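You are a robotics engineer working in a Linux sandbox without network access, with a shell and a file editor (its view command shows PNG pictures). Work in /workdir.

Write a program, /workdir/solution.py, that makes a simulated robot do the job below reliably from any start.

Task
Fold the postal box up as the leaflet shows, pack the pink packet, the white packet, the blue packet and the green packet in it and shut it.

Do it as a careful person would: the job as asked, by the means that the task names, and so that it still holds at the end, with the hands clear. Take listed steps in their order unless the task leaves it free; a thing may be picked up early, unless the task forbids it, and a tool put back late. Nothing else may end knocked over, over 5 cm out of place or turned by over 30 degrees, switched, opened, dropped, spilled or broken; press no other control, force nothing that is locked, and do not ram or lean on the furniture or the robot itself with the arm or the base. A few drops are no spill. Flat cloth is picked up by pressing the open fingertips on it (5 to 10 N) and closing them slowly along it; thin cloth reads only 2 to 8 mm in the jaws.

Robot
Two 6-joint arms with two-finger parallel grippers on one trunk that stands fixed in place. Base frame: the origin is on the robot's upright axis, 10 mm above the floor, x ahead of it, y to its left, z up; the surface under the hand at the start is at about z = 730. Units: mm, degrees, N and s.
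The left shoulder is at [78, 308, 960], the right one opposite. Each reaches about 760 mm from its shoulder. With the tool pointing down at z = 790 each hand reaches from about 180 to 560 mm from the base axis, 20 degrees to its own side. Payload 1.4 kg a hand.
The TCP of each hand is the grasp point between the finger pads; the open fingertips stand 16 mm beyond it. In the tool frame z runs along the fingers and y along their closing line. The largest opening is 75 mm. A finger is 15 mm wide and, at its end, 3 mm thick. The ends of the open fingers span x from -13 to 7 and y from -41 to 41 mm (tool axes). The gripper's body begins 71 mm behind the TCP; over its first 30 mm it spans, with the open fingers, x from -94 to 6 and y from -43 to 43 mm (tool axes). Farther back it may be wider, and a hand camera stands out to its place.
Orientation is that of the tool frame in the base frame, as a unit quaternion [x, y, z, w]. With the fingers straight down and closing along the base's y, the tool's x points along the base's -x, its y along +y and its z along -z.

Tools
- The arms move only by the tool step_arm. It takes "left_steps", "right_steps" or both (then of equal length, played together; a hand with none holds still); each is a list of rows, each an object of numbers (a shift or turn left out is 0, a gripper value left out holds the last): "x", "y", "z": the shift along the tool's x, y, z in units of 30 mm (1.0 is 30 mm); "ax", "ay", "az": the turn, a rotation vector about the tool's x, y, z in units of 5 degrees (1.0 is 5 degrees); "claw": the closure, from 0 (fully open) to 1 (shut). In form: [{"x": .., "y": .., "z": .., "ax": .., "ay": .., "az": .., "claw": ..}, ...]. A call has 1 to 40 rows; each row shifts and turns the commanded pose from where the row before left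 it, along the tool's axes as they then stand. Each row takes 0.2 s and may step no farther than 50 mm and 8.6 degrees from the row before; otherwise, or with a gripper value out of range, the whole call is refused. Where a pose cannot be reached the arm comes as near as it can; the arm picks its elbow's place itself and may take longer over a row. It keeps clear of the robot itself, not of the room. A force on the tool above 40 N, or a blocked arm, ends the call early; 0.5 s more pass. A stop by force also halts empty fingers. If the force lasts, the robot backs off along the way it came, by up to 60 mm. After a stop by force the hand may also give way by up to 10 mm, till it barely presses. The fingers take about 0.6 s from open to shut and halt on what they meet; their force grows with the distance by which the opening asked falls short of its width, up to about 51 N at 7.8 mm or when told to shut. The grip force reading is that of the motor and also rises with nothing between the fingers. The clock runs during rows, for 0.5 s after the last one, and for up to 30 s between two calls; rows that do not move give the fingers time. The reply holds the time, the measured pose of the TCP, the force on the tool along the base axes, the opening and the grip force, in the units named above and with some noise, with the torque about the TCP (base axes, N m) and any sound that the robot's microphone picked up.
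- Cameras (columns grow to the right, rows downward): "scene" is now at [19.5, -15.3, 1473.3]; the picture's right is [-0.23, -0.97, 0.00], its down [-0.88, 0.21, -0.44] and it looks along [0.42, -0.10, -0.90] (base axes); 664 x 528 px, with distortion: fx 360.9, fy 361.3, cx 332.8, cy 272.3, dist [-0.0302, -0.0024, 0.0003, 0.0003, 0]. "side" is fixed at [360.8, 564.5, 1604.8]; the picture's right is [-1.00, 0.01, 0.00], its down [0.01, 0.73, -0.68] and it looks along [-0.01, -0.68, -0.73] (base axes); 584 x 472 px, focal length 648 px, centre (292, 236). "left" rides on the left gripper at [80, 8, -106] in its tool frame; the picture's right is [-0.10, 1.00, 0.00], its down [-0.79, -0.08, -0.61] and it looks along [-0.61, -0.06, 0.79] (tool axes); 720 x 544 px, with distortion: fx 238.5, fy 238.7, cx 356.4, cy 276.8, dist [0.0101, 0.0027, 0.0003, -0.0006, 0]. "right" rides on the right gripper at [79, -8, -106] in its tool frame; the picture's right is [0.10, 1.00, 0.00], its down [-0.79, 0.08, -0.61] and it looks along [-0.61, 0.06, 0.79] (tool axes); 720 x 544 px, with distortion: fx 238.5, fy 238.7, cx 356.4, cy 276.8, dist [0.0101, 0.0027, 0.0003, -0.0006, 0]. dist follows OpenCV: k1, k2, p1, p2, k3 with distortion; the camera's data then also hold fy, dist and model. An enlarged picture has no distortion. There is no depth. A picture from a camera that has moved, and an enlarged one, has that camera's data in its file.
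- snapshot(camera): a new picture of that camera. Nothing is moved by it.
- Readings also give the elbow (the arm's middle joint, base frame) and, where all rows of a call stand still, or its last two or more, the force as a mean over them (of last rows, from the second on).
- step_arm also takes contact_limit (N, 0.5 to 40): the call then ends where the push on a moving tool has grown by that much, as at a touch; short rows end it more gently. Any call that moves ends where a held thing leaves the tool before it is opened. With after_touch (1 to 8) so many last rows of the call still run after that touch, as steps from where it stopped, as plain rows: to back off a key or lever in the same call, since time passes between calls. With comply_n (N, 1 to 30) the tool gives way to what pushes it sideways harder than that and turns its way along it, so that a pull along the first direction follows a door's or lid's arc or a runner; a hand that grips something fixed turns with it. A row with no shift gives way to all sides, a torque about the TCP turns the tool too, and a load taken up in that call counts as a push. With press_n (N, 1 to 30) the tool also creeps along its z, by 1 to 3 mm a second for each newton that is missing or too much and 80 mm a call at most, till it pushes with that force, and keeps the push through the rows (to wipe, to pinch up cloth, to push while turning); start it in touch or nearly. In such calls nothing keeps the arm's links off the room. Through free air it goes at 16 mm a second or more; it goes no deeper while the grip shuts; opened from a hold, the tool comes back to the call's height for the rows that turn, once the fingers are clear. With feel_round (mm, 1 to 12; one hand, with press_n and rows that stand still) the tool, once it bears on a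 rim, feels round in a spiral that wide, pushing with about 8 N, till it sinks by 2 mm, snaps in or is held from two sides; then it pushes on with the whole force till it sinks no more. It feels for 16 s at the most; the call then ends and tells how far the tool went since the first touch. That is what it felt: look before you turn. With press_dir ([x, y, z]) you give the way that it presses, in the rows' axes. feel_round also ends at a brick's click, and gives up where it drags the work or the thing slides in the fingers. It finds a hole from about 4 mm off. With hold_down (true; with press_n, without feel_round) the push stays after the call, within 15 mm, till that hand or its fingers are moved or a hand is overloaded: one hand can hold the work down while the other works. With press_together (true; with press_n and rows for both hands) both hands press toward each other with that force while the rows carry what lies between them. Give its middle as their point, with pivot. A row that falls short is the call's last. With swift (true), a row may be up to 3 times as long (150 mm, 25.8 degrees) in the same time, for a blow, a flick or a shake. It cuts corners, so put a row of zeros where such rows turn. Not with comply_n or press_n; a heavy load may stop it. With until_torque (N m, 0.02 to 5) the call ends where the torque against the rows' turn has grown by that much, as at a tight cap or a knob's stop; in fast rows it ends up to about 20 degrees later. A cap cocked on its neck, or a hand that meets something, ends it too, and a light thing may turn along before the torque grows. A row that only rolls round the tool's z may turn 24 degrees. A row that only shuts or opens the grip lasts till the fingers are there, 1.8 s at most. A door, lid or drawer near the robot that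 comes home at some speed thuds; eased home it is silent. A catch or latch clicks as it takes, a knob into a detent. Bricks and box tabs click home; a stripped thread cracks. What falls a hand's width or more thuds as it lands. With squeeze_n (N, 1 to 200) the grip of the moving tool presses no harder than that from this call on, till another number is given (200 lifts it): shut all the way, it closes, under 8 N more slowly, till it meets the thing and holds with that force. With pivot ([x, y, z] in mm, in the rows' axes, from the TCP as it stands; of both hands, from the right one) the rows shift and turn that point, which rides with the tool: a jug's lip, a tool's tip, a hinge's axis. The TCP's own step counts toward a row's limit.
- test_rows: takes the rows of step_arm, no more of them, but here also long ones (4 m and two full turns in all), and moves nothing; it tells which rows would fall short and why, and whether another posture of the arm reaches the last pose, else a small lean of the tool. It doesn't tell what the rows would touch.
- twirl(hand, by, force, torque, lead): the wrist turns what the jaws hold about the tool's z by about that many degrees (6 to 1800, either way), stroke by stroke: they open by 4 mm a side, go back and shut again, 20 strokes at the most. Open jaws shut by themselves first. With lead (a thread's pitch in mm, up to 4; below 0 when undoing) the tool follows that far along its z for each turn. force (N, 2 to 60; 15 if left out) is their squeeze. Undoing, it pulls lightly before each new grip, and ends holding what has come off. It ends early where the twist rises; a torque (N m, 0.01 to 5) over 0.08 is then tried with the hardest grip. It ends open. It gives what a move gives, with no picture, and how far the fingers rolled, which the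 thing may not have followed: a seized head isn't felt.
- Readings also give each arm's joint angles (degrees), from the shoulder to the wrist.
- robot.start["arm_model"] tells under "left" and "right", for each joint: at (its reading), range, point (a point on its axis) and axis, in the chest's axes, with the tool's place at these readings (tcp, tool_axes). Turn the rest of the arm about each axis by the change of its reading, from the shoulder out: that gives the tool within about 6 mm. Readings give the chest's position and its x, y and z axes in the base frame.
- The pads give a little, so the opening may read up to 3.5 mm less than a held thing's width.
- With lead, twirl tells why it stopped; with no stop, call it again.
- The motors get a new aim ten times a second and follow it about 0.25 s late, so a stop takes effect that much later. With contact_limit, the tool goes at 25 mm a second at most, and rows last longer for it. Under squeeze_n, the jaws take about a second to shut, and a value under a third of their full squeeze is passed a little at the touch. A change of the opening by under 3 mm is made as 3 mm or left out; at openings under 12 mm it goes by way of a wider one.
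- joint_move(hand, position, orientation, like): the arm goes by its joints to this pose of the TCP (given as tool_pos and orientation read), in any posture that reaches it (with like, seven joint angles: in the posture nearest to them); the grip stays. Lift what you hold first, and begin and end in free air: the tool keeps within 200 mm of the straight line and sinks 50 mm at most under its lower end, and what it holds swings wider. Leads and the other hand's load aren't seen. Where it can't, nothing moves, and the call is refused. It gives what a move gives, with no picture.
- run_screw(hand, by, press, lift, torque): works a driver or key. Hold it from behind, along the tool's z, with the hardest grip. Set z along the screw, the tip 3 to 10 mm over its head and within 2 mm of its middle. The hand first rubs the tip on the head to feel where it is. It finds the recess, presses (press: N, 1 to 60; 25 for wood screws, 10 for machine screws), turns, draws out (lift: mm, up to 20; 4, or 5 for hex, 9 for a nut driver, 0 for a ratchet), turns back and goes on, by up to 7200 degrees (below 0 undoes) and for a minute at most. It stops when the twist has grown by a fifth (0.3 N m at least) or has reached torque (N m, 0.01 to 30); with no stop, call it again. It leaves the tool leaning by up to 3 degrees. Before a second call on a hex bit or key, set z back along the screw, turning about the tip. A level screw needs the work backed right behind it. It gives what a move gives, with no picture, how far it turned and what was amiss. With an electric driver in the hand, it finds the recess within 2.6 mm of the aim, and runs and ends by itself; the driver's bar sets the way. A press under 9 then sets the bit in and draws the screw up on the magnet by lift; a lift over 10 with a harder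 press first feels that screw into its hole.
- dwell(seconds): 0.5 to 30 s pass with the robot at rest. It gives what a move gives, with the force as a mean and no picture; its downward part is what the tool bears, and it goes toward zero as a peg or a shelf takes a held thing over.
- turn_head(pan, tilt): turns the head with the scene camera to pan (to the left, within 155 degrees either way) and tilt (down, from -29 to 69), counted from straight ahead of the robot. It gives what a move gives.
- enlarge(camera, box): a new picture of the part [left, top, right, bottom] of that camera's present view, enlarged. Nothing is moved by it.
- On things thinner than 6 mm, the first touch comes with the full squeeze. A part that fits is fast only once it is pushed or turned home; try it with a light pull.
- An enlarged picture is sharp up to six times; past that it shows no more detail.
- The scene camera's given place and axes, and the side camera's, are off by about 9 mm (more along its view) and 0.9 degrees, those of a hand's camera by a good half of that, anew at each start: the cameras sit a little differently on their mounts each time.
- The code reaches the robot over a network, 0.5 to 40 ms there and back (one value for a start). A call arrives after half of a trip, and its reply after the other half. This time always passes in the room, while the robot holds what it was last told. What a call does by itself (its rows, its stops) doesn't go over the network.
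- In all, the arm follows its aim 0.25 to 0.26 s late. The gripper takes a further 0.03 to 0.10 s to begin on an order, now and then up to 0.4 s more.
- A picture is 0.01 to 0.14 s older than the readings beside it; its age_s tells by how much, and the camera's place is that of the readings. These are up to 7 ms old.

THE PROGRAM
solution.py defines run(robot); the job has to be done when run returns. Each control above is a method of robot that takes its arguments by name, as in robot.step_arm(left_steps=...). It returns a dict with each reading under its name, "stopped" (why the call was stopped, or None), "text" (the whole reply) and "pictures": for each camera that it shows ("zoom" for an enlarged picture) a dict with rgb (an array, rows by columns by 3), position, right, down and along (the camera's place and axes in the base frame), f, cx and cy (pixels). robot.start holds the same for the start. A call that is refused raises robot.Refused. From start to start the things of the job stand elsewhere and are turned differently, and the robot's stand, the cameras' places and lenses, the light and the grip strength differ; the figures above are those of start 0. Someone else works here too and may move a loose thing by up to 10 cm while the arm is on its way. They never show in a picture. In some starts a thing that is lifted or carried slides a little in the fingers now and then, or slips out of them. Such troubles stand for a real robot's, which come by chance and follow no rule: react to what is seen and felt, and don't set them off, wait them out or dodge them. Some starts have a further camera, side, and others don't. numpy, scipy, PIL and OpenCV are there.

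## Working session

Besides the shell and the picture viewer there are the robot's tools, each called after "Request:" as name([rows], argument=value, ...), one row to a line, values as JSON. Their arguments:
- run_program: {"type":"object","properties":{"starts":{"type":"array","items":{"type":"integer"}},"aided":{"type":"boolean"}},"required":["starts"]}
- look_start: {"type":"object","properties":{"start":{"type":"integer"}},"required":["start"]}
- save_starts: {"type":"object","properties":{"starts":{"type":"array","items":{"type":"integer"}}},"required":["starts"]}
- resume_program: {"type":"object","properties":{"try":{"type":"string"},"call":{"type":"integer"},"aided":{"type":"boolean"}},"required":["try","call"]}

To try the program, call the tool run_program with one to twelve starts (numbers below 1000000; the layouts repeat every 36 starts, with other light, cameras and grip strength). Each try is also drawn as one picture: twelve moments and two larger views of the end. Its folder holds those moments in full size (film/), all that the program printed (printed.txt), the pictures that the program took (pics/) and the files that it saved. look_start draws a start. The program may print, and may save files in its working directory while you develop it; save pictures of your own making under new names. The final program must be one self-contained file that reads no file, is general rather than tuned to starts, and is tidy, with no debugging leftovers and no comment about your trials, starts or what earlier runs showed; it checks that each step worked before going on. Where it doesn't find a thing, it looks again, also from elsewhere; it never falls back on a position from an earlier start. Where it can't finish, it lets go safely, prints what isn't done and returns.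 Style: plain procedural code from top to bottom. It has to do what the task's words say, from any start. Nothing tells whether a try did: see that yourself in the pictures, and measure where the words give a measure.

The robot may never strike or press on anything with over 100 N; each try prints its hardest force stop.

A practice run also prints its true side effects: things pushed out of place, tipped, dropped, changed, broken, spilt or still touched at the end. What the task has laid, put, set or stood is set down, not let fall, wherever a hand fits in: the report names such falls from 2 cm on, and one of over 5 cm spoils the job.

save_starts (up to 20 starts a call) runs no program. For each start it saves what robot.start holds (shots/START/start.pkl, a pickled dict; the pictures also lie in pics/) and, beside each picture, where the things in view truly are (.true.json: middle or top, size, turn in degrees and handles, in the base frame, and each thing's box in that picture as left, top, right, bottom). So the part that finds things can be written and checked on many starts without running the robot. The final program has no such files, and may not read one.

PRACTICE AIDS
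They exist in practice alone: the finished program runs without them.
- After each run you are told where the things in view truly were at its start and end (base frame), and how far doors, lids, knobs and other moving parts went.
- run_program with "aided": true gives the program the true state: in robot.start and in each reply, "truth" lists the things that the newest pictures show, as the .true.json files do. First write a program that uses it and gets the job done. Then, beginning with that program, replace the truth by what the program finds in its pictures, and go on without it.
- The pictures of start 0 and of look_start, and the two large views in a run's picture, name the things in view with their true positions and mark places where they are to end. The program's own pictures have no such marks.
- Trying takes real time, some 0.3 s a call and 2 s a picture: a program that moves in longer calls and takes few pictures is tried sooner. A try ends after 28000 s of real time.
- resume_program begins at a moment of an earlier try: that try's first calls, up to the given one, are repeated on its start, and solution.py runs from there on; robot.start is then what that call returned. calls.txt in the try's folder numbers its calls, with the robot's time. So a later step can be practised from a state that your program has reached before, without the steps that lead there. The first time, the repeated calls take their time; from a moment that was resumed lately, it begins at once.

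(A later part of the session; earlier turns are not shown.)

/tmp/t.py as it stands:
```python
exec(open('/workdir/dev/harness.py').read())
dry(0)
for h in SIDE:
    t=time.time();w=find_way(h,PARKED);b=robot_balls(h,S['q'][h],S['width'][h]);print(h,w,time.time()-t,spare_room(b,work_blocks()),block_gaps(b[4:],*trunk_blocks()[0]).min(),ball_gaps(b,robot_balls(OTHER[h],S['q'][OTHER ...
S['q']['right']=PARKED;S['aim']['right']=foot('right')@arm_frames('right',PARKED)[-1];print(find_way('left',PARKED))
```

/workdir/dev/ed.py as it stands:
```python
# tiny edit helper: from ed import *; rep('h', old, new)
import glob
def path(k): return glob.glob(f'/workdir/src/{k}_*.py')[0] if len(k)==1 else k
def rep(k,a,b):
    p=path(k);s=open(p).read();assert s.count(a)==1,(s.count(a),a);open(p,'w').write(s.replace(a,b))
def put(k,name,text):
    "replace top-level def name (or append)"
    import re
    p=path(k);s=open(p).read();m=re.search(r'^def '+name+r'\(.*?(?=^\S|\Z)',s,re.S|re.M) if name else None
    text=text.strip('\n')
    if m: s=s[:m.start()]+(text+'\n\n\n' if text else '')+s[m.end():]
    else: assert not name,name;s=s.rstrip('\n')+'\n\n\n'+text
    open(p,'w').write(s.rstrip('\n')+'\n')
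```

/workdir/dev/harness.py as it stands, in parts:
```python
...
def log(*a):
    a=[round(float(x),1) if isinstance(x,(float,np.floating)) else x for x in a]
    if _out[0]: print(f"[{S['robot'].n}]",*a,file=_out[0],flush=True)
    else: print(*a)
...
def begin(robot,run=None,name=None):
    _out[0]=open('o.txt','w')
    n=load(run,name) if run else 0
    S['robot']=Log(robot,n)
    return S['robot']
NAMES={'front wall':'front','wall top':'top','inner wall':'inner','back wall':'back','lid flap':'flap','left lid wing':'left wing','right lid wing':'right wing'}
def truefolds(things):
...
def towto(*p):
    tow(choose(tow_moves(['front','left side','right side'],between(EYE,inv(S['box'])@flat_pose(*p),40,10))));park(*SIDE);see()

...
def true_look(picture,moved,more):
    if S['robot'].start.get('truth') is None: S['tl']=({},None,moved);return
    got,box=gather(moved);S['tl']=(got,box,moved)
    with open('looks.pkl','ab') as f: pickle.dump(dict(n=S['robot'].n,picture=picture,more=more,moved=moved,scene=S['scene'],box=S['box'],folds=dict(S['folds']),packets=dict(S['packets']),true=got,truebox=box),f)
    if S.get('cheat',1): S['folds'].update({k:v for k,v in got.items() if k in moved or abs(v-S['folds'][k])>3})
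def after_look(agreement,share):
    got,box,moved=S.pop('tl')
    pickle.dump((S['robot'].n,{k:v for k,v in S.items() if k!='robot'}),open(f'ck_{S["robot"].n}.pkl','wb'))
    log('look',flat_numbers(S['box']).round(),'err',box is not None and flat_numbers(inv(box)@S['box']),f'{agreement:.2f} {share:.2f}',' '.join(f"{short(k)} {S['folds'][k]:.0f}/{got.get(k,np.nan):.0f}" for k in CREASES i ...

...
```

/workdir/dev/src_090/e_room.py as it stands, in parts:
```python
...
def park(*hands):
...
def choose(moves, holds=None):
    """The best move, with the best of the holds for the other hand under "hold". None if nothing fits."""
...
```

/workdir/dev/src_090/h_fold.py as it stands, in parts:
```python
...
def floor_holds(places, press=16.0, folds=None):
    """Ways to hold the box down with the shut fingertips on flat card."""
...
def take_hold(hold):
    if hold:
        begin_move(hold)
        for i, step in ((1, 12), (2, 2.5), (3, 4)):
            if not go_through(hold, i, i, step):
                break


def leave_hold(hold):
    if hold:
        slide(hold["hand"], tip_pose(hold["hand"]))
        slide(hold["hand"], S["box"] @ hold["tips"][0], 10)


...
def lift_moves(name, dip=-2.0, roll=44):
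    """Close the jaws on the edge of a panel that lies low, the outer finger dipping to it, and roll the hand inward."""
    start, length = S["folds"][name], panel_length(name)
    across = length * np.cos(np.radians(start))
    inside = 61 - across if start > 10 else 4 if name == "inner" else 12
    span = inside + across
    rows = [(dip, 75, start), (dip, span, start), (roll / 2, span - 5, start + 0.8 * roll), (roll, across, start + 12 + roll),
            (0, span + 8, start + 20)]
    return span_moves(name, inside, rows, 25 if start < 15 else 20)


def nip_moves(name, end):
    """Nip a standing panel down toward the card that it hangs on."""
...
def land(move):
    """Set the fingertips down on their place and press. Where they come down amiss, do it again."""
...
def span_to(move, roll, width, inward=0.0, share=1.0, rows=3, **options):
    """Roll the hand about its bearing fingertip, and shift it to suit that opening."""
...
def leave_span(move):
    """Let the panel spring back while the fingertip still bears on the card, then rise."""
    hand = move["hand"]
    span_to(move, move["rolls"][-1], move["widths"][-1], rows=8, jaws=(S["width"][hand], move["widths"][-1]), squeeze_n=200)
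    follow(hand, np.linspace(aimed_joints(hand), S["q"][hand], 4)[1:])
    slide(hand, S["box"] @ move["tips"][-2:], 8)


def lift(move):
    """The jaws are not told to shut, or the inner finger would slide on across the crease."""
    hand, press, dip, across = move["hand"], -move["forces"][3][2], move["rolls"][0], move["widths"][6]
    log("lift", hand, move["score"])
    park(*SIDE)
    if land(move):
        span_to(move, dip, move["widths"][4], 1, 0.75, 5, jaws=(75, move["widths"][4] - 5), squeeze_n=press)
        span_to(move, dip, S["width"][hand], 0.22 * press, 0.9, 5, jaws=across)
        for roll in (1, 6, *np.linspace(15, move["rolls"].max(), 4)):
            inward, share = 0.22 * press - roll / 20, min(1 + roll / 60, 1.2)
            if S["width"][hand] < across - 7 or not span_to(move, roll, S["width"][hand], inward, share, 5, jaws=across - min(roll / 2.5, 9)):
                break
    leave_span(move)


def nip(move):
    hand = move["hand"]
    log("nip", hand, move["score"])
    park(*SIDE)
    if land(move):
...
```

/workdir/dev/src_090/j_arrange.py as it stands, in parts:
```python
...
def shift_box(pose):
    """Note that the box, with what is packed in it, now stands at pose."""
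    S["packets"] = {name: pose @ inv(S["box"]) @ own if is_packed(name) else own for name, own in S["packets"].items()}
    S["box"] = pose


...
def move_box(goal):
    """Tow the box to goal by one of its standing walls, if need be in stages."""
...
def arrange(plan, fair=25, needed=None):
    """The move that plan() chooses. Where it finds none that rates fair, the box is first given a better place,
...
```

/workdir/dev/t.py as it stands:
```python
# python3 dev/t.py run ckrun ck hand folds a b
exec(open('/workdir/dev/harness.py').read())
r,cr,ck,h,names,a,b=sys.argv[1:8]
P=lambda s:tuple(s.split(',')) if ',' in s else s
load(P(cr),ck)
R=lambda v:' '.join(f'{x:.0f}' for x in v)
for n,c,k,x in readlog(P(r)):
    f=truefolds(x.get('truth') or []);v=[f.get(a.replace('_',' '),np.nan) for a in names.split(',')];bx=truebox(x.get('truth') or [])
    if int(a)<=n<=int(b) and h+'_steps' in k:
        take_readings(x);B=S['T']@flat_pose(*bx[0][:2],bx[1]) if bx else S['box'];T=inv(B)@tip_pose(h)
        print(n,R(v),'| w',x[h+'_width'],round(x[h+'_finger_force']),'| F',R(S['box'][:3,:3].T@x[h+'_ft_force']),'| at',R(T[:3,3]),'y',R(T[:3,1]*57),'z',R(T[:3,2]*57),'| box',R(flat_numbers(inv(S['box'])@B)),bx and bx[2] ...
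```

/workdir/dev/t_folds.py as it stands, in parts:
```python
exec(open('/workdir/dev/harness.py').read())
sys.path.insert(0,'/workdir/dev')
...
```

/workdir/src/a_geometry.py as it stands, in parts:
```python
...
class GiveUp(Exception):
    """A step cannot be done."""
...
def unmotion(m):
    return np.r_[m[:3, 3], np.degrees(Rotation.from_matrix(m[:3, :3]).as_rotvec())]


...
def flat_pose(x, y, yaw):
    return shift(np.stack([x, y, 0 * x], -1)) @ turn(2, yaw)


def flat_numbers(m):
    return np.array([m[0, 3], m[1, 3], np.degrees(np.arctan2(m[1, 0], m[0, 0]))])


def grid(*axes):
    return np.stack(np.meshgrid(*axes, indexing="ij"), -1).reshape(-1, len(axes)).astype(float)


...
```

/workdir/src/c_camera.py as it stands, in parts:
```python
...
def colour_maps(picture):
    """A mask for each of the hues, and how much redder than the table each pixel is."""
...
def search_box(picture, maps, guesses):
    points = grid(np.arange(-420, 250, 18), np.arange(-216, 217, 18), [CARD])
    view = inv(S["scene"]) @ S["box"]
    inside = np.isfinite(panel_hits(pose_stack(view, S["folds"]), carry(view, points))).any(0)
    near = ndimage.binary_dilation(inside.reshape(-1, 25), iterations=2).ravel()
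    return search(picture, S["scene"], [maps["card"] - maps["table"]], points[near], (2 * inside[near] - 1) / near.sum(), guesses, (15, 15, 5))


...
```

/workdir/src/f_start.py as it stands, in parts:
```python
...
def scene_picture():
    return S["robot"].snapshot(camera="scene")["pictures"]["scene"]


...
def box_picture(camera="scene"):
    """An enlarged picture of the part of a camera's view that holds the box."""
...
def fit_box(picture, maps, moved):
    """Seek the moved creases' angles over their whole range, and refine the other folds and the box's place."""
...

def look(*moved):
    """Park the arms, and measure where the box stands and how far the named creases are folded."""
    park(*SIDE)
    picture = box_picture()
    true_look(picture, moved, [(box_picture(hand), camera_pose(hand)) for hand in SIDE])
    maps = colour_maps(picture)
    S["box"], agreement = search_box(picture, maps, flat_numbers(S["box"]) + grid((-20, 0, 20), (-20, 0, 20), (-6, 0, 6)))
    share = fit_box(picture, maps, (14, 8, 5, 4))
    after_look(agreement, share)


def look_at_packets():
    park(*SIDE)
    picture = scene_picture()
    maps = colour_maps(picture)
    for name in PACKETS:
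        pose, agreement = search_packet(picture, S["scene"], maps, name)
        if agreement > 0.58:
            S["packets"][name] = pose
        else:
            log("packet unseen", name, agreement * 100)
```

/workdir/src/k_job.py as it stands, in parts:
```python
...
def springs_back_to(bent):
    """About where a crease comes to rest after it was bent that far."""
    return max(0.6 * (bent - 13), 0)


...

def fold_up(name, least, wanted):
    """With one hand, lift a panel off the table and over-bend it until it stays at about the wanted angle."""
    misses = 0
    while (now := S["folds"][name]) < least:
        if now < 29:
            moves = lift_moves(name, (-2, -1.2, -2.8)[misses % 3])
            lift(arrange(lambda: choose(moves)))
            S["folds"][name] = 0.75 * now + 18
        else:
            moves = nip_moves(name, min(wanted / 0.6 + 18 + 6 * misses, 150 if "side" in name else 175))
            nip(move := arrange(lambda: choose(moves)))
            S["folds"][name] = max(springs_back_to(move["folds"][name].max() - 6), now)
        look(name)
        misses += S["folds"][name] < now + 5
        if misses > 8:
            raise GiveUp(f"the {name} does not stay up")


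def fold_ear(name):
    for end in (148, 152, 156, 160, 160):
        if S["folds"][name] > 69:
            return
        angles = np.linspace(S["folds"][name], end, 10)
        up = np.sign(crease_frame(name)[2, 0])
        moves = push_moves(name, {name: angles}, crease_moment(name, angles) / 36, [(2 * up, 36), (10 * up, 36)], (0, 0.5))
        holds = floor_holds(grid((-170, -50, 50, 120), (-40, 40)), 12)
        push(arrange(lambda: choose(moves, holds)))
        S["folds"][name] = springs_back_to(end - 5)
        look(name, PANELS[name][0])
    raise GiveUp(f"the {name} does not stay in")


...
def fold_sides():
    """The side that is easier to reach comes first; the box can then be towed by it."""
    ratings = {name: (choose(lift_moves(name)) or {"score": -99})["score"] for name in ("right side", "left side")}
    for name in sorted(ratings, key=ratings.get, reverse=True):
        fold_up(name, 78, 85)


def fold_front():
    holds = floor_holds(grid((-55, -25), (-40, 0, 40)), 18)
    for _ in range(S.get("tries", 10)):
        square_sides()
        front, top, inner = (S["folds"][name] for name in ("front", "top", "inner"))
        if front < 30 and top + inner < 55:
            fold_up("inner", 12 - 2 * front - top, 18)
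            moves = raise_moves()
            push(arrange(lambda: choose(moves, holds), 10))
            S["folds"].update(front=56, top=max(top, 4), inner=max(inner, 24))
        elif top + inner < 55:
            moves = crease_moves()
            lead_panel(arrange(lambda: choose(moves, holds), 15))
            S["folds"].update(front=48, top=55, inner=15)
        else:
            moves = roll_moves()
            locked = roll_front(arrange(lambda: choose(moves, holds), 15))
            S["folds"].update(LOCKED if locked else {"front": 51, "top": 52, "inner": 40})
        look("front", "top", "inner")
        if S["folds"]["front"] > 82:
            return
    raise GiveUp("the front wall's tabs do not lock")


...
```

```bash
cd /workdir; dev/s 90 62 0 410 | cut -c1-700; for h in left right; do python3 dev/t.py 90,62 90,62 330 $h left_side 334 342;  python3 dev/t.py 90,62 90,62 330 $h left_side 352 360; python3 dev/t.py 90,62 90,62 330 $h left_side 370 378; python3 dev/t.py 90,62 90,62 330 $h left_side 388 398; python3 dev/t.py 90,62 90,62 107 $h right_side 111 121;done
```

```text
090_start62 blank 78 leaflet [460 -300 -131] 100 leaflet [460 -301 -131] 102 leaflet [460 -302 -131] 92 cal left 11 39 cal right 11 39 liftR58 RS 0; liftR58 RS 4; liftR58 RS 3; liftR58 STOPPED@157 stopped in row 5 right hand: the force on the tool passed its limit at 40 N the readings a RS 6; liftR59 RS 20; liftR59 RS 35; nipR59 RS 58; nipR59 RS 73; nipR59 RS 75; nipR59 RS 77; nipR59 RS 78; place[330 -50 72] 41 tow RS 78; liftR59 LS 0; liftR59 LS 0; liftR59 LS 0; liftR59 LS 14; liftR59
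334 0 | w 74.9 0 | F 1 1 5 | at 1 -131 4 y 0 57 2 z 1 2 -57 | box 1 0 0 0 
335 0 | w 74.9 0 | F 2 -1 25 | at 1 -130 2 y 0 57 2 z 1 2 -57 | box 1 0 0 0 
336 0 | w 61.4 22 | F 2 -6 24 | at 4 -120 2 y -1 57 2 z 2 2 -57 | box 1 -3 -1 0 
337 0 | w 61.4 21 | F -1 -4 25 | at 3 -118 0 y -1 57 3 z 1 3 -57 | box 1 -3 -1 0 
338 4 | w 49.2 9 | F -2 -4 23 | at 2 -125 3 y 0 57 -1 z 2 -1 -57 | box 1 2 0 0 
339 10 | w 48.8 19 | F 3 -8 24 | at 1 -123 5 y 0 57 -6 z 2 -6 -57 | box 1 2 0 0 
340 0 | w 41.2 0 | F -1 -6 22 | at 1 -122 7 y 0 55 -15 z 1 -15 -55 | box 0 4 0 0 
341 0 | w 37.0 0 | F 2 -7 23 | at 1 -118 9 y 0 52 -24 z 1 -24 -52 | box 0 4 0 0 
342 0 | w 68.3 0 | F -3 2 26 | at 0 -142 3 y -0 57 -2 z 1 -2 -57 | box 0 4 0 0 
352 0 | w 74.9 0 | F 2 -1 5 | at 3 -131 4 y -0 57 1 z 1 1 -57 | box -0 5 0 0 
353 0 | w 74.9 0 | F -5 4 25 | at 3 -130 2 y -0 57 2 z 1 2 -57 | box -0 5 0 0 
354 0 | w 61.4 22 | F 2 -3 25 | at 3 -121 2 y -0 57 2 z 2 2 -57 | box 0 4 0 0 
355 0 | w 61.4 21 | F 1 -6 24 | at 2 -119 0 y -0 57 3 z 1 3 -57 | box 0 4 0 0 
356 4 | w 49.2 10 | F -2 -2 24 | at 2 -126 3 y 1 57 -1 z 2 -1 -57 | box -0 9 1 0 
357 10 | w 48.8 20 | F 1 -7 24 | at 1 -123 5 y 1 57 -6 z 1 -6 -57 | box -0 9 1 0 
358 1 | w 41.2 0 | F 2 -6 23 | at 1 -123 7 y 1 55 -14 z 1 -14 -55 | box -0 12 1 0 
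359 1 | w 37.0 0 | F 2 -6 22 | at -0 -119 9 y 1 52 -23 z 1 -23 -52 | box -0 12 1 0 
360 0 | w 68.0 0 | F -3 2 26 | at -1 -143 3 y 1 57 -2 z 0 -2 -57 | box -0 12 1 0 
370 0 | w 74.9 0 | F -3 3 4 | at 1 -131 4 y 0 57 3 z 1 3 -57 | box -0 12 1 0 
371 0 | w 74.6 0 | F -4 5 25 | at 1 -131 1 y 0 57 2 z 0 2 -57 | box -0 12 1 0 
372 1 | w 57.1 12 | F 3 -4 24 | at 1 -123 1 y 0 57 2 z 1 2 -57 | box 1 9 1 0 
373 1 | w 56.8 21 | F 2 -8 24 | at 2 -121 1 y -1 57 3 z 1 3 -57 | box 1 9 0 0 
374 5 | w 51.2 20 | F 2 -6 24 | at 1 -123 3 y 0 57 -1 z 1 -1 -57 | box 0 11 1 0 
375 10 | w 47.9 8 | F 4 -9 23 | at 2 -124 5 y 0 57 -6 z 1 -6 -57 | box -0 13 1 0 
376 0 | w 41.6 0 | F 1 -6 21 | at 0 -123 8 y 1 55 -15 z 1 -15 -55 | box 0 14 1 0 
377 0 | w 37.3 0 | F 2 -5 22 | at -0 -118 10 y 0 52 -24 z 1 -24 -52 | box 0 14 1 0 
378 0 | w 67.7 0 | F 3 -1 27 | at 2 -142 4 y -1 57 -3 z 1 -3 -57 | box 0 14 1 0 
388 0 | w 74.6 0 | F -1 1 4 | at 4 -132 4 y -0 57 2 z 1 2 -57 | box -0 15 1 0 
389 0 | w 74.6 1 | F -1 1 25 | at 3 -132 2 y -0 57 2 z 1 2 -57 | box -0 15 1 0 
390 1 | w 56.8 12 | F 3 -5 24 | at 3 -122 1 y -0 57 2 z 2 2 -57 | box 1 13 1 0 
391 2 | w 56.4 27 | F 1 -6 24 | at 3 -120 1 y -0 57 2 z 1 2 -57 | box 1 13 1 0 
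392 6 | w 51.2 20 | F 3 -6 23 | at 3 -123 3 y -0 57 -1 z 1 -1 -57 | box -0 15 1 0 
393 11 | w 48.2 11 | F 2 -8 25 | at 3 -123 5 y -0 57 -6 z 2 -6 -57 | box 1 16 1 0 
394 18 | w 44.6 21 | F 1 -7 23 | at 1 -123 8 y 1 55 -15 z 1 -15 -55 | box -0 18 2 0 
395 28 | w 43.6 22 | F 1 -7 24 | at 3 -121 12 y -0 52 -24 z 1 -24 -52 | box -0 18 1 0 
396 38 | w 43.6 21 | F 2 -6 23 | at 3 -118 15 y -0 47 -32 z 2 -32 -47 | box -0 18 1 0 
397 48 | w 43.6 22 | F 1 -7 26 | at 3 -115 17 y -0 41 -40 z 1 -40 -41 | box -0 18 1 0 
398 11 | w 68.3 0 | F 1 1 26 | at 7 -142 4 y -2 57 -3 z 1 -3 -57 | box -0 19 1 0 
111 0 | w 74.6 0 | F -1 1 7 | at 21 131 4 y -0 57 -1 z 0 -1 -57 | box 0 0 0 0 
112 0 | w 74.6 0 | F -0 0 -2 | at 28 132 10 y -0 57 -1 z 1 -1 -57 | box 0 0 0 0 
113 0 | w 74.6 0 | F -2 1 7 | at 29 131 4 y -0 57 -1 z 1 -1 -57 | box 0 0 0 0 
114 0 | w 74.6 0 | F 1 0 25 | at 28 133 3 y 0 57 -1 z 1 -1 -57 | box 0 0 0 0 
115 0 | w 58.7 22 | F 1 5 27 | at 28 124 2 y -0 57 -2 z 1 -2 -57 | box 1 2 0 0 
116 1 | w 58.7 21 | F 1 6 27 | at 29 122 2 y -0 57 -2 z 1 -2 -57 | box 1 2 0 0 
117 4 | w 58.4 27 | F 1 5 26 | at 28 122 4 y -0 57 1 z 1 1 -57 | box 1 2 0 0 
118 11 | w 58.1 25 | F -1 7 26 | at 29 121 6 y -0 57 5 z 1 5 -57 | box 1 2 0 0 
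119 4 | w 41.6 0 | F -1 3 26 | at 30 119 9 y -0 55 15 z 1 15 -55 | box 0 -3 0 0 
120 4 | w 37.0 0 | F -2 6 27 | at 30 114 11 y -0 52 24 z 1 24 -52 | box 0 -3 0 0 
121 4 | w 68.0 0 | F 3 0 24 | at 29 138 5 y 0 57 2 z 1 2 -57 | box 0 -3 0 0 
```

```bash
cd /workdir; cat > solution.py <<'E'
exec(open('/workdir/dev/harness.py').read())
def lift2(move,sq,short_,inw,rolls):
    hand, press, dip, across = move["hand"], -move["forces"][3][2], move["rolls"][0], move["widths"][6]
    log("lift", hand, sq,short_,inw,unmotion(move['lie']))
    if land(move):
        span_to(move, dip, move["widths"][4], 1, 0.75, 5, jaws=(75, move["widths"][4] - 5), squeeze_n=sq)
        ask=S["width"][hand]-short_
        span_to(move, dip, S["width"][hand], inw * press, 0.9, 5, jaws=ask)
        for roll in rolls:
            span_to(move, roll, S["width"][hand], inw*press, min(1 + roll / 60, 1.2), 2, jaws=ask)
            if roll>5 and S['robot'].folds[list(move['folds'])[0]]<6: break
    S['trace']=0;leave_span(move);S['trace']=1
def run(robot):
    begin(robot,(90,62),107);S['trace']=1
    for name,sq,sh in (('right side',25,12),('left side',25,4),('right wing',12,12),('flap',25,4),('left wing',12,12)):
        m=choose(lift_moves(name,-1.2))
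        if m: lift2(m,sq,sh,.22,np.arange(1,20,2));park(*SIDE)
E
dev/o 90 2>/dev/null | head -0; cat dev/o
```

```text
#!/bin/bash
d=$(ls -dv /workdir/runs/* | tail -1); echo $d; grep -v -e "TEXT.*out of reach" -e "land " $d/o.txt | sed 's/front 90 top 7. inner 10.//; s/RS 89 RFE 90//; s/LS 89 LFE 90//; s/(the readings.*//; s/; the commanded.*//' | cut -c1-${1:-135}
```

Request:
resume_program(try="090_start62", call=107, aided=true)

```text
start 62: the program ran to its end; ended at 223 s after 18 calls; force stops 0; side effects: none; picture: runs/091_start62/film.png
truly, at the start (base frame, mm): postal box middle [392.0, -134.0, 750.0], turned 139.0 degrees; packet middle [717.0, 242.0, 761.0], turned -20.0 degrees; postal box inside top [391.0, -135.0, 751.0], turned 139.0 degrees; packet middle [575.0, 146.0, 758.0], turned 58.0 degrees; packet middle [488.0, 225.0, 759.0], turned -59.0 degrees; packet middle [718.0, 30.0, 762.0], turned 75.0 degrees; postal box right side middle [294.0, -48.0, 750.0], turned to 0.0 degrees (shut 90.0, open 0.0); postal box right back ear middle [218.0, -135.0, 750.0], turned to 0.0 degrees (shut 90.0, open 0.0); postal box back wall middle [316.0, -221.0, 750.0], turned to -0.0 degrees (shut 90.0, open 0.0); postal box right front ear middle [371.0, 41.0, 750.0], turned to -0.0 degrees (shut 90.0, open 0.0); postal box right lid wing middle [150.0, -227.0, 750.0], turned to 0.0 degrees (shut 90.0, open 0.0); postal box front wall middle [468.0, -46.0, 750.0], turned to -0.0 degrees (shut 90.0, open 0.0); postal box lid middle [244.0, -304.0, 750.0], turned to 0.0 degrees (shut 90.0, open 0.0); postal box left side middle [491.0, -219.0, 750.0], turned to 0.0 degrees (shut 90.0, open 0.0); postal box left back ear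 middle [415.0, -306.0, 750.0], turned to 0.0 degrees (shut 90.0, open 0.0); postal box wall top middle [486.0, -25.0, 750.0], turned to -0.0 degrees (shut 90.0, open 0.0)
truly, at the end (base frame, mm): postal box middle [394.0, -135.0, 750.0], turned 139.0 degrees; packet middle [717.0, 242.0, 761.0], turned -20.0 degrees; postal box inside top [393.0, -136.0, 751.0], turned 139.0 degrees; packet middle [575.0, 146.0, 758.0], turned 58.0 degrees; packet middle [488.0, 225.0, 759.0], turned -59.0 degrees; packet middle [718.0, 30.0, 762.0], turned 75.0 degrees; postal box lid flap middle [175.0, -385.0, 750.0], turned to 0.0 degrees (shut 90.0, open 0.0); postal box left lid wing middle [334.0, -387.0, 750.0], turned to 0.0 degrees (shut 90.0, open 0.0); postal box lid middle [245.0, -305.0, 750.0], turned to -0.1 degrees (shut 90.0, open 0.0); plywood divider middle [28.0, -684.0, 807.0], turned -132.0 degrees; postal box leaflet middle [534.0, -365.0, 881.0], turned -131.0 degrees; postal box left back ear middle [416.0, -307.0, 750.0], turned to 0.1 degrees (shut 90.0, open 0.0); plywood divider middle [3.0, -712.0, 807.0], turned -132.0 degrees; postal box back wall middle [318.0, -222.0, 750.0], turned to 0.1 degrees (shut 90.0, open 0.0); postal box right lid wing middle [152.0, -228.0, 750.0], turned to 0.0 degrees (shut 90.0, open 0.0); plywood divider middle [-23.0, -741.0, 807.0], turned -132.0 degrees
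truly, parts that move: postal box right side turns from 90 (shut) to 0 (open) degrees: 0 at the start, 0 to 16.8 on the way, 3.5 at the end; postal box right back ear turns from 90 (shut) to 0 (open) degrees: 0 at the start, 0 to 0 on the way, 0 at the end; postal box back wall turns from 90 (shut) to 0 (open) degrees: -0 at the start, -0 to 0.1 on the way, 0.1 at the end; postal box right front ear turns from 90 (shut) to 0 (open) degrees: -0 at the start, -0 to -0 on the way, 0 at the end; postal box right lid wing turns from 90 (shut) to 0 (open) degrees: 0 at the start, 0 to 0 on the way, 0 at the end; postal box front wall turns from 90 (shut) to 0 (open) degrees: -0 at the start, -0 to 0.2 on the way, 0.2 at the end; postal box lid turns from 90 (shut) to 0 (open) degrees: 0 at the start, -0.1 to 0 on the way, -0.1 at the end; postal box left side turns from 90 (shut) to 0 (open) degrees: 0 at the start, 0 to 0 on the way, 0 at the end
```

```bash
cd /workdir; dev/o
```

```text
/workdir/runs/091_start62
[107] lift right 25 12 0.2 [  2.2  -0.    0.    0.  179.    0. ]
[113] RS 0 | roll -1 -2 at -4 1 1 | F -0 1 -26 w 60 59 21 | box 1 1 0
[114] RS 1 | roll -1 -2 at -5 -1 0 | F -0 -2 -26 w 59 59 21 | box 1 1 0
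[115] RS 4 | roll 1 0 at -3 -1 1 | F 0 -2 -24 w 59 59 26 | box 1 1 0
[116] RS 7 | roll 3 2 at -4 -1 1 | F 0 -2 -23 w 59 59 26 | box 1 1 0
[117] RS 9 | roll 5 4 at -4 -2 1 | F 0 -2 -24 w 59 58 25 | box 1 1 0
[118] RS 12 | roll 7 6 at -4 -2 1 | F 0 -2 -23 w 58 58 24 | box 1 1 0
[119] RS 15 | roll 9 8 at -3 -2 1 | F 0 -2 -23 w 58 58 23 | box 1 1 0
[120] RS 17 | roll 11 10 at -4 -2 1 | F 1 -2 -22 w 58 58 23 | box 1 1 0
[121] RS 4 | roll 13 12 at -3 -1 0 | F 1 -2 -22 w 58 53 0 | box 0 -1 0
```

```bash
cd /workdir/dev; cat > e_.py <<'E'
from ed import *
put('h','lift','''
def lift(move):
    """Only friction raises an edge that lies flat, so the hand also thrusts inward as hard as the box will stay put.
    The jaws are not told to shut, or the inner finger would slide on across the crease."""
    hand, press, dip, across = move["hand"], -move["forces"][3][2], move["rolls"][0], move["widths"][6]
    thrust = 0.45 * press + 8 * bool(move["hold"]) if press > 22 else 4.5
    log("lift", hand, move["score"], "held" * bool(move["hold"]))
    park(*SIDE)
    take_hold(move["hold"])
    if land(move):
        span_to(move, dip, move["widths"][4], 1, 0.75, 5, jaws=(75, move["widths"][4] - 5), squeeze_n=0.8 * press + thrust)
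        span_to(move, dip, S["width"][hand], 0.8 * thrust, 0.9, 5, jaws=across)
        for roll in (1, 6, *np.linspace(15, move["rolls"].max(), 4)):
            inward, share = np.interp(roll, (1, 15, 44), (0.85 * thrust, thrust, 3)), min(1 + roll / 60, 1.2)
            if S["width"][hand] < across - 7 or not span_to(move, roll, S["width"][hand], inward, share, 5, jaws=across - min(roll / 2.5, 9)):
                break
    leave_span(move)
    leave_hold(move["hold"])
''')
rep('h','25 if start < 15 else 20)','26 if start < 12 else 20)')
put('f','look','''
def look(*moved):
    """Park the arms, and measure where the box stands and how far the named creases are folded.
    A box that is not where it was left is sought in the whole view."""
    park(*SIDE)
    for far in (60, 120, 200):
        picture = box_picture()
        true_look(picture, moved, [])
        maps = colour_maps(picture)
        shift_box(search_box(picture, maps, flat_numbers(S["box"]) + grid((-20, 0, 20), (-20, 0, 20), (-6, 0, 6)))[0])
        fit_box(picture, maps, moved)
        agreement = search_box(picture, maps, flat_numbers(S["box"])[None])[1]
        after_look(agreement, 1)
        if agreement > 0.55:
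            return
        picture = scene_picture()
        around = grid(np.arange(-far, far + 1, 20), np.arange(-far, far + 1, 20), np.arange(-40, 41, 10))
        shift_box(search_box(picture, colour_maps(picture), flat_numbers(S["box"]) + around)[0])
    if agreement < 0.35:
        raise GiveUp("the box is not to be made out")
''')
put('k','fold_up','''
def fold_up(name, least, wanted):
    """Lift a panel off the table and over-bend it until it stays at about the wanted angle.
    Where its edge slips off the finger, the other hand holds the card for a firmer try."""
    misses = 0
    while (now := S["folds"][name]) < least:
        if now < 29 + 5 * (misses % 3):
            moves = lift_moves(name, (-1.6, -1.2, -2.6)[misses % 3])
            helped = now < 12 and misses % 3 and choose(moves, floor_holds(grid((-230, -160, -60, 50), (-45, 45)), 24))
            lift(helped or arrange(lambda: choose(moves)))
            S["folds"][name] = 0.75 * now + 18
        else:
            moves = nip_moves(name, min(wanted / 0.6 + 18 + 6 * misses, 150 if "side" in name else 175))
            nip(move := arrange(lambda: choose(moves)))
            S["folds"][name] = max(springs_back_to(move["folds"][name].max() - 9), now)
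        look(name)
        misses = 0 if S["folds"][name] > now + 8 else misses + 1
        least -= 1.5 * (now > 45 and misses > 0)
        if misses > 10:
            raise GiveUp(f"the {name} does not stay up")
''')
rep('k','fold_up(name, 78, 85)','fold_up(name, 70, 85)')
rep('k','look(name, PANELS[name][0])','look(name)')
rep('k','look("front", "top", "inner")','look("front", "inner")')
rep('/workdir/dev/harness.py',"S.get('cheat',1)","S.get('cheat',0)")
E
python3 e_.py; cd ..; cat > solution.py <<'E'
exec(open('/workdir/dev/harness.py').read())
def run(robot):
    begin(robot,(90,62),107);S['trace']=1
    fold_up('right side',12,18);S['trace']=0
    fold_up('right side',70,85);S['trace']=1
    fold_up('left side',12,18)
E
```

```text
(no output)
```

Request:
resume_program(try="090_start62", call=107, aided=true)

```text
start 62: the program ran to its end; ended at 730 s after 285 calls; force stops 6, the hardest at 47 N; side effects: none; picture: runs/092_start62/film.png
truly, at the start (base frame, mm): postal box middle [392.0, -134.0, 750.0], turned 139.0 degrees; packet middle [717.0, 242.0, 761.0], turned -20.0 degrees; postal box inside top [391.0, -135.0, 751.0], turned 139.0 degrees; packet middle [575.0, 146.0, 758.0], turned 58.0 degrees; packet middle [488.0, 225.0, 759.0], turned -59.0 degrees; packet middle [718.0, 30.0, 762.0], turned 75.0 degrees; postal box right side middle [294.0, -48.0, 750.0], turned to 0.0 degrees (shut 90.0, open 0.0); postal box right back ear middle [218.0, -135.0, 750.0], turned to 0.0 degrees (shut 90.0, open 0.0); postal box back wall middle [316.0, -221.0, 750.0], turned to -0.0 degrees (shut 90.0, open 0.0); postal box right front ear middle [371.0, 41.0, 750.0], turned to -0.0 degrees (shut 90.0, open 0.0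); postal box right lid wing middle [150.0, -227.0, 750.0], turned to 0.0 degrees (shut 90.0, open 0.0); postal box front wall middle [468.0, -46.0, 750.0], turned to -0.0 degrees (shut 90.0, open 0.0); postal box lid middle [244.0, -304.0, 750.0], turned to 0.0 degrees (shut 90.0, open 0.0); postal box left side middle [491.0, -219.0, 750.0], turned to 0.0 degrees (shut 90.0, open 0.0); postal box left back ear middle [415.0, -306.0, 750.0], turned to 0.0 degrees (shut 90.0, open 0.0); postal box wall top middle [486.0, -25.0, 750.0], turned to -0.0 degrees (shut 90.0, open 0.0)
truly, at the end (base frame, mm): postal box middle [204.0, -67.0, 750.0], turned 164.0 degrees; packet middle [717.0, 242.0, 761.0], turned -20.0 degrees; postal box inside top [204.0, -68.0, 751.0], turned 164.0 degrees; packet middle [575.0, 146.0, 758.0], turned 58.0 degrees; packet middle [488.0, 225.0, 759.0], turned -59.0 degrees; packet middle [718.0, 30.0, 762.0], turned 75.0 degrees; postal box lid flap middle [115.0, -387.0, 750.0], turned to 0.1 degrees (shut 90.0, open 0.0); postal box left lid wing middle [259.0, -320.0, 750.0], turned to 0.3 degrees (shut 90.0, open 0.0); plywood divider middle [28.0, -684.0, 807.0], turned -132.0 degrees; postal box lid middle [144.0, -285.0, 750.0], turned to 0.0 degrees (shut 90.0, open 0.0); postal box leaflet middle [560.0, -400.0, 881.0], turned -135.0 degrees; plywood divider middle [3.0, -712.0, 807.0], turned -132.0 degrees; postal box left back ear middle [298.0, -212.0, 756.0], turned to 0.4 degrees (shut 90.0, open 0.0); plywood divider middle [-23.0, -741.0, 807.0], turned -132.0 degrees
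truly, parts that move: postal box right side turns from 90 (shut) to 0 (open) degrees: 0 at the start, 0 to 136.8 on the way, 72.7 at the end; postal box right back ear turns from 90 (shut) to 0 (open) degrees: 0 at the start, -4.3 to 0.1 on the way, -0.8 at the end; postal box back wall turns from 90 (shut) to 0 (open) degrees: -0 at the start, -0.1 to 0.1 on the way, -0 at the end; postal box right front ear turns from 90 (shut) to 0 (open) degrees: -0 at the start, -4.3 to 0.3 on the way, -0.7 at the end; postal box right lid wing turns from 90 (shut) to 0 (open) degrees: 0 at the start, 0 to 0.2 on the way, 0.2 at the end; postal box front wall turns from 90 (shut) to 0 (open) degrees: -0 at the start, -0 to 0.4 on the way, 0 at the end; postal box lid turns from 90 (shut) to 0 (open) degrees: 0 at the start, -0.1 to 0.1 on the way, 0 at the end; postal box left side turns from 90 (shut) to 0 (open) degrees: 0 at the start, 0 to 49.8 on the way, 15.3 at the end
```

```bash
cd /workdir; dev/o
```

```text
/workdir/runs/092_start62
[107] lift right 58.1 
[115] RS 0 | roll -2 -2 at 1 2 0 | F -0 1 -26 w 60 59 21 | box 1 2 0
[116] RS 1 | roll -2 -3 at 2 1 1 | F -0 -6 -27 w 59 55 30 | box 1 1 0
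[117] RS 4 | roll 1 -0 at 2 1 1 | F -0 -6 -25 w 55 55 29 | box 1 1 0
[118] RS 0 | roll 6 6 at 3 1 1 | F 0 -7 -25 w 55 45 0 | box 0 -3 0
[119] RS 0 | roll 15 15 at 3 -3 0 | F 0 -9 -24 w 45 40 0 | box 0 -5 -1
[120] RS 0 | roll 0 1 at 1 3 -0 | F 0 3 -25 w 68 68 0 | box -0 -7 -1
[124] look [ 393. -139.   48.] err [-0.7 -0.4  0.1] 0.77 1.00 RS 1/0
[124] lift right 59.8 
[132] RS 0 | roll -1 -2 at -0 1 0 | F -0 2 -26 w 60 60 27 | box 1 2 -0
[133] RS 1 | roll -1 -2 at -0 3 0 | F -0 -6 -26 w 60 52 20 | box 1 -1 -0
[134] RS 4 | roll 1 1 at 2 2 1 | F 0 -7 -25 w 52 52 19 | box 1 -1 -0
[135] RS 1 | roll 6 5 at 3 2 1 | F 0 -7 -24 w 52 45 0 | box 1 -6 -0
[136] RS 1 | roll 15 15 at 3 -0 0 | F 0 -9 -23 w 45 40 0 | box 0 -7 -0
[137] RS 1 | roll 0 1 at 1 5 0 | F 0 3 -25 w 68 68 0 | box 1 -9 -0
[141] look [ 400. -145.   48.] err [-0.5 -0.3 -0.4] 0.78 1.00 RS 2/1
[141] lift right 59.8 
[147] RS 1 | roll -3 -2 at -4 5 1 | F -0 1 -27 w 60 58 21 | box 1 5 0
[148] RS 2 | roll -3 -3 at -3 4 1 | F -0 -7 -28 w 58 55 30 | box 1 3 0
[149] RS 6 | roll 1 1 at -3 3 1 | F 0 -7 -25 w 55 55 30 | box 1 3 0
[150] RS 11 | roll 6 6 at -3 4 1 | F 0 -7 -24 w 55 50 25 | box 0 -1 -1
[151] RS 0 | roll 15 14 at -2 2 0 | F 0 -9 -23 w 50 41 0 | box 0 -7 -1
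[152] RS 0 | roll 0 2 at -14 9 0 | F 0 3 -26 w 68 68 0 | box 0 -7 -1
[156] look [ 405. -150.   47.] err [-1.1 -0.1 -0.1] 0.79 1.00 RS 2/0
[156] lift right 59.8 
[162] RS 1 | roll -2 -2 at -4 2 1 | F -0 1 -27 w 60 59 21 | box 1 2 0
[163] STOPPED stopped in row 1 (right hand): the force on the tool passed its limit at 40 N 
[163] RS 1 | roll -2 -3 at -7 -3 4 | F -0 -0 0 w 59 66 0 | box 0 -1 0
[164] RS 4 | roll 1 0 at -5 4 1 | F 0 -5 -28 w 66 50 9 | box 2 -2 0
[165] RS 11 | roll 6 6 at -5 2 1 | F 0 -8 -26 w 50 50 21 | box 1 -3 0
[166] RS 18 | roll 15 15 at -4 1 0 | F 1 -9 -24 w 50 45 15 | box 2 -6 -1
[167] STOPPED stopped in row 5 (right hand): the held thing left the tool
[168] RS 6 | roll 25 25 at -3 -0 -1 | F 1 -6 -24 w 45 37 0 | box 2 -7 -1
[169] RS 4 | roll 0 1 at 28 6 -1 | F -1 3 -23 w 68 67 0 | box 2 -8 -1
[175] look [ 412. -154.   47.] err [ 0.1 -0.3  0.6] 0.80 1.00 RS 7/5
[175] lift right 59.8 
[181] RS 6 | roll -1 -2 at -3 1 1 | F -0 1 -28 w 60 59 22 | box 1 1 0
[182] RS 9 | roll -1 -2 at -3 3 1 | F -0 -6 -27 w 59 52 20 | box 1 -0 -1
[183] RS 13 | roll 1 1 at -3 2 1 | F 0 -7 -26 w 52 52 20 | box 1 -0 -1
[184] RS 18 | roll 6 6 at -3 3 1 | F 0 -7 -25 w 52 49 20 | box 1 -2 -1
[185] RS 23 | roll 15 12 at -1 -11 1 | F 1 -7 -24 w 49 44 12 | box 1 -20 -2
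[186] RS 34 | roll 25 22 at -1 -12 0 | F 1 -5 -23 w 44 44 32 | box 1 -20 -1
[187] RS 44 | roll 34 32 at -1 -12 -0 | F 1 -3 -23 w 44 44 32 | box 1 -20 -1
[188] RS 54 | roll 44 41 at -1 -12 -1 | F 2 -0 -24 w 44 44 31 | box 1 -20 -1
[189] RS 18 | roll 0 -0 at -3 -4 0 | F 0 4 -25 w 68 68 1 | box 1 -20 -1
[193] look [ 426. -168.   46.] err [-1.2 -0.1 -0.4] 0.81 1.00 RS 20/18
[193] lift right 59.8 
[211] look [ 429. -170.   46.] err [-0.4 -0.8  0.4] 0.81 1.00 RS 34/33
[211] nip right 59.8
[231] look [ 429. -169.   46.] err [-0.4 -0.1  0.5] 0.82 1.00 RS 58/57
[231] nip right 59.8
[251] look [ 430. -170.   46.] err [-0.8 -0.4  0.5] 0.80 1.00 RS 73/74
[251] place [ 350. -110.   60.] 41.2 8 overhang -78.1
[252] tow [ 429.7 -169.9   45.7] ('right', array([ 350., -110.,   60.]), 60) []
[261] look [ 352. -112.   60.] err [-0.9 -0.2 -0.3] 0.81 1.00 RS 74/74
[261] lift right 59.3 
[267] STOPPED stopped in row 5 (right hand): the force on the tool passed its limit at 40 N 
[267] LS 1 | roll -2 -3 at 3 1 3 | F -0 -0 -0 w 60 55 0 | box -1 4 0
[268] LS 1 | roll -2 -3 at 3 -1 -1 | F -0 -6 -23 w 55 50 15 | box -0 4 0
[269] LS 5 | roll 1 0 at 3 -2 -1 | F -1 -7 -23 w 50 50 15 | box -1 5 0
[270] LS 10 | roll 6 5 at 4 -4 -1 | F -1 -8 -22 w 50 50 21 | box -1 5 0
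[271] LS 12 | roll 15 9 at 4 -25 -2 | F 0 -6 -23 w 50 45 11 | box -3 32 1
[272] LS 22 | roll 25 19 at 5 -26 -4 | F 0 -4 -22 w 45 44 32 | box -3 32 1
[273] STOPPED stopped in row 5 (right hand): the held thing left the tool
[274] LS 4 | roll 34 30 at 6 -23 -6 | F 1 0 -25 w 44 37 0 | box -2 30 1
[275] LS 4 | roll 0 -3 at 3 -15 -2 | F 1 4 -26 w 68 68 0 | box -2 30 1
[281] look [ 325. -100.   61.] err [-0.4 -0.1 -0.4] 0.75 1.00 LS 7/6
[281] lift right 24.3 held
[291] LS 7 | roll -1 -2 at 7 -2 -2 | F -2 2 -30 w 60 56 10 | box 0 0 0
[292] LS 8 | roll -1 -3 at 9 -4 -5 | F -2 -13 -30 w 56 51 15 | box 0 0 -1
[293] LS 12 | roll 1 0 at 9 -4 -5 | F -1 -14 -28 w 51 50 16 | box 0 0 -1
[294] STOPPED stopped in row 5 (right hand): the arm was blocked (hand on something outside)
[294] LS 8 | roll 6 10 at -3 13 3 | F -0 0 -0 w 50 55 0 | box 3 3 0
[295] STOPPED stopped in row 10 (right hand): the force on the tool passed its limit at 44 N 
[295] LS -0 | roll 0 -0 at 20 -35 3 | F -0 0 0 w 68 63 0 | box -3 16 -2
[304] look [325. -98.  61.] err [-0.8 -0.1  0.1] 0.75 1.00 LS 8/6
[304] lift right 25.4 held
[314] LS 6 | roll -3 -3 at 6 -1 -2 | F -1 1 -29 w 60 57 12 | box 1 0 -0
[315] LS 7 | roll -3 -4 at 8 -3 -5 | F -1 -13 -29 w 57 50 15 | box 1 0 -0
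[316] LS 12 | roll 1 1 at 8 -4 -5 | F -1 -14 -27 w 50 50 15 | box 1 0 -0
[317] STOPPED stopped in row 5 (right hand): the arm was blocked (hand on something outside)
[317] LS 8 | roll 6 10 at -2 16 3 | F 0 -0 0 w 50 45 0 | box 3 1 -0
[318] STOPPED stopped in row 9 (right hand): the force on the tool passed its limit at 47 N 
[318] LS -0 | roll 0 -0 at 18 -35 2 | F -0 0 -0 w 68 60 0 | box -3 15 -2
[327] look [325. -97.  60.] err [-0.  -0.1  0.1] 0.75 1.00 LS 8/5
[327] lift right 59.8 
[333] LS 7 | roll -2 -2 at 0 1 -0 | F -0 1 -24 w 60 57 12 | box 1 -2 -0
[334] LS 8 | roll -2 -2 at 1 2 -1 | F -0 -6 -24 w 57 50 12 | box 1 1 -0
[335] LS 11 | roll 1 0 at 1 -2 -0 | F -0 -7 -23 w 50 48 4 | box 1 6 1
[336] LS 15 | roll 6 4 at 1 -6 -0 | F -0 -7 -22 w 48 46 5 | box 0 12 1
[337] STOPPED stopped in row 2 (right hand): the force on the tool passed its limit at 40 N 
[337] LS 8 | roll 15 6 at -3 -1 4 | F -0 -0 -0 w 46 44 4 | box -1 18 1
[338] LS 6 | roll 0 -3 at 3 -28 1 | F 2 5 -29 w 68 67 0 | box -4 43 1
[344] look [286. -79.  61.] err [-0.9  0.4  0.2] 0.66 1.00 LS 10/5
[344] lift left 29.4 held
[355] LS 8 | roll -1 -1 at -2 0 -7 | F 0 1 -25 w 59 56 9 | box 0 0 -0
[356] LS 8 | roll -1 -2 at -1 -3 -7 | F 0 -13 -25 w 56 49 6 | box -1 4 1
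[357] LS 6 | roll 1 -5 at -8 -26 -11 | F 1 -13 -25 w 49 48 3 | box -4 24 5
[358] LS 8 | roll 6 -3 at -9 -40 -11 | F 2 -14 -26 w 48 47 10 | box -9 36 7
[359] STOPPED stopped in row 4 (left hand): the force on the tool passed its limit at 40 N 
[359] LS 7 | roll 15 -3 at -3 -50 1 | F -0 -0 0 w 47 46 2 | box -22 59 11
[360] LS 7 | roll 0 -14 at -19 -74 3 | F 1 6 -28 w 67 66 0 | box -23 64 13
[369] look [223. -71.  73.] err [-1.  -0.2  0. ] 0.57 1.00 RS 82/73 LS 6/6
[369] lift right 29.4 
[375] LS 6 | roll -3 -2 at 1 2 0 | F -0 1 -24 w 60 58 22 | box 1 -3 -0
[376] LS 7 | roll -3 -3 at 1 3 0 | F -0 -7 -25 w 58 52 18 | box 1 -1 -0
[377] LS 11 | roll 1 1 at 1 -1 1 | F -0 -7 -23 w 52 49 3 | box 1 5 1
[378] LS 14 | roll 6 4 at 1 -6 0 | F -0 -7 -22 w 49 46 5 | box -1 12 2
[379] LS 19 | roll 15 9 at 1 -22 0 | F 0 -6 -23 w 46 45 14 | box -3 29 2
[380] LS 29 | roll 25 19 at 1 -22 -0 | F -0 -3 -23 w 45 44 31 | box -3 29 2
[381] LS 39 | roll 34 29 at 3 -22 -2 | F -0 1 -25 w 44 44 27 | box -3 29 2
[382] LS 50 | roll 44 40 at 4 -21 -3 | F -1 6 -26 w 44 43 26 | box -3 29 2
[383] LS 11 | roll 0 -2 at 1 -13 0 | F 1 5 -27 w 68 67 0 | box -2 28 2
[387] look [200. -67.  75.] err [-0.3 -1.   0.4] 0.50 1.00 RS 83/73 LS 16/15
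[389] look [200. -66.  75.] err [-0.1 -0.9  0.4] 0.50 1.00 RS 83/73 LS 16/15
[391] look [200. -66.  75.] err [-0.1 -1.   0.4] 0.50 1.00 RS 83/73 LS 16/15
```

```bash
cd /workdir; cat > solution.py <<'E'
exec(open('/workdir/dev/harness.py').read())
def lift2(move,sq,inw,press):
    hand, dip, across = move["hand"], move["rolls"][0], move["widths"][6]
    move['forces']=move['forces']*press/26
    log("lift", hand, sq,inw,press)
    if land(move):
        span_to(move, dip, move["widths"][4], 1, 0.75, 5, jaws=(75, move["widths"][4] - 5), squeeze_n=sq)
        span_to(move, dip, S["width"][hand], inw, 0.9, 5, jaws=across)
        for roll in (1,6,12,20):
            span_to(move, roll, S["width"][hand], inw, min(1 + roll / 60, 1.2), 4, jaws=across - min(roll / 2.5, 9))
            if roll>5 and S['robot'].folds[list(move['folds'])[0]]<6: break
    S['trace']=0;leave_span(move);S['trace']=1
def tries(name,vs):
    for v in vs:
        lift2(choose(lift_moves(name,-1.6)),*v);look(name)
        if S['robot'].folds[name]>4.5: break
def run(robot):
    begin(robot,(90,62),107);S['trace']=1
    tries('right side',((12,2,25),(8,1,20),(17,3,25)))
    S['trace']=0
    fold_up('right side',53,85);move_box(flat_pose(350.,-40.,66.));S['trace']=1
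    tries('left side',((12,2,20),(8,1,20),(17,3,25)))
    tries('flap',((12,2,15),(8,1,20),(17,3,25)))
    tries('left wing',((8,1,15),(12,2,20),(17,3,25)))
E
cd dev; cat > e_.py <<'E'
from ed import *
rep('h','0.45 * press + 8 * bool(move["hold"]) if press > 22 else 4.5','0.2 * press')
rep('k','''            helped = now < 12 and misses % 3 and choose(moves, floor_holds(grid((-230, -160, -60, 50), (-45, 45)), 24))
            lift(helped or arrange''','''            lift(arrange''')
E
python3 e_.py
```

```text
(no output)
```

Request:
resume_program(try="090_start62", call=107, aided=true)

```text
start 62: the program ran to its end; ended at 692 s after 269 calls; force stops 3, the hardest at 40 N; side effects: none; picture: runs/093_start62/film.png
truly, at the start (base frame, mm): postal box middle [392.0, -134.0, 750.0], turned 139.0 degrees; packet middle [717.0, 242.0, 761.0], turned -20.0 degrees; postal box inside top [391.0, -135.0, 751.0], turned 139.0 degrees; packet middle [575.0, 146.0, 758.0], turned 58.0 degrees; packet middle [488.0, 225.0, 759.0], turned -59.0 degrees; packet middle [718.0, 30.0, 762.0], turned 75.0 degrees; postal box right side middle [294.0, -48.0, 750.0], turned to 0.0 degrees (shut 90.0, open 0.0); postal box right back ear middle [218.0, -135.0, 750.0], turned to 0.0 degrees (shut 90.0, open 0.0); postal box back wall middle [316.0, -221.0, 750.0], turned to -0.0 degrees (shut 90.0, open 0.0); postal box right front ear middle [371.0, 41.0, 750.0], turned to -0.0 degrees (shut 90.0, open 0.0); postal box right lid wing middle [150.0, -227.0, 750.0], turned to 0.0 degrees (shut 90.0, open 0.0); postal box front wall middle [468.0, -46.0, 750.0], turned to -0.0 degrees (shut 90.0, open 0.0); postal box lid middle [244.0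, -304.0, 750.0], turned to 0.0 degrees (shut 90.0, open 0.0); postal box left side middle [491.0, -219.0, 750.0], turned to 0.0 degrees (shut 90.0, open 0.0); postal box left back ear middle [415.0, -306.0, 750.0], turned to 0.0 degrees (shut 90.0, open 0.0); postal box wall top middle [486.0, -25.0, 750.0], turned to -0.0 degrees (shut 90.0, open 0.0)
truly, at the end (base frame, mm): postal box middle [373.0, -52.0, 750.0], turned 154.0 degrees; packet middle [717.0, 242.0, 761.0], turned -20.0 degrees; postal box inside top [373.0, -54.0, 751.0], turned 154.0 degrees; packet middle [575.0, 146.0, 758.0], turned 58.0 degrees; packet middle [488.0, 225.0, 759.0], turned -59.0 degrees; packet middle [718.0, 30.0, 762.0], turned 75.0 degrees; postal box lid flap middle [230.0, -352.0, 752.0], turned to 8.1 degrees (shut 90.0, open 0.0); postal box left lid wing middle [383.0, -311.0, 750.0], turned to 0.2 degrees (shut 90.0, open 0.0); plywood divider middle [28.0, -684.0, 807.0], turned -132.0 degrees; postal box leaflet middle [543.0, -376.0, 881.0], turned -133.0 degrees; postal box lid middle [276.0, -256.0, 750.0], turned to 0.0 degrees (shut 90.0, open 0.0); plywood divider middle [3.0, -712.0, 807.0], turned -132.0 degrees; postal box right lid wing middle [165.0, -207.0, 750.0], turned to 0.0 degrees (shut 90.0, open 0.0); plywood divider middle [-23.0, -741.0, 807.0], turned -132.0 degrees
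truly, parts that move: postal box right side turns from 90 (shut) to 0 (open) degrees: 0 at the start, 0 to 112.9 on the way, 57.1 at the end; postal box right back ear turns from 90 (shut) to 0 (open) degrees: 0 at the start, 0 to 0 on the way, 0 at the end; postal box back wall turns from 90 (shut) to 0 (open) degrees: -0 at the start, -0 to 0.1 on the way, -0 at the end; postal box right front ear turns from 90 (shut) to 0 (open) degrees: -0 at the start, -0 to -0 on the way, -0 at the end; postal box right lid wing turns from 90 (shut) to 0 (open) degrees: 0 at the start, 0 to 0 on the way, 0 at the end; postal box front wall turns from 90 (shut) to 0 (open) degrees: -0 at the start, -0 to 0.3 on the way, 0 at the end; postal box lid turns from 90 (shut) to 0 (open) degrees: 0 at the start, 0 to 0 on the way, 0 at the end; postal box left side turns from 90 (shut) to 0 (open) degrees: 0 at the start, 0 to 28.6 on the way, 8.4 at the end
```

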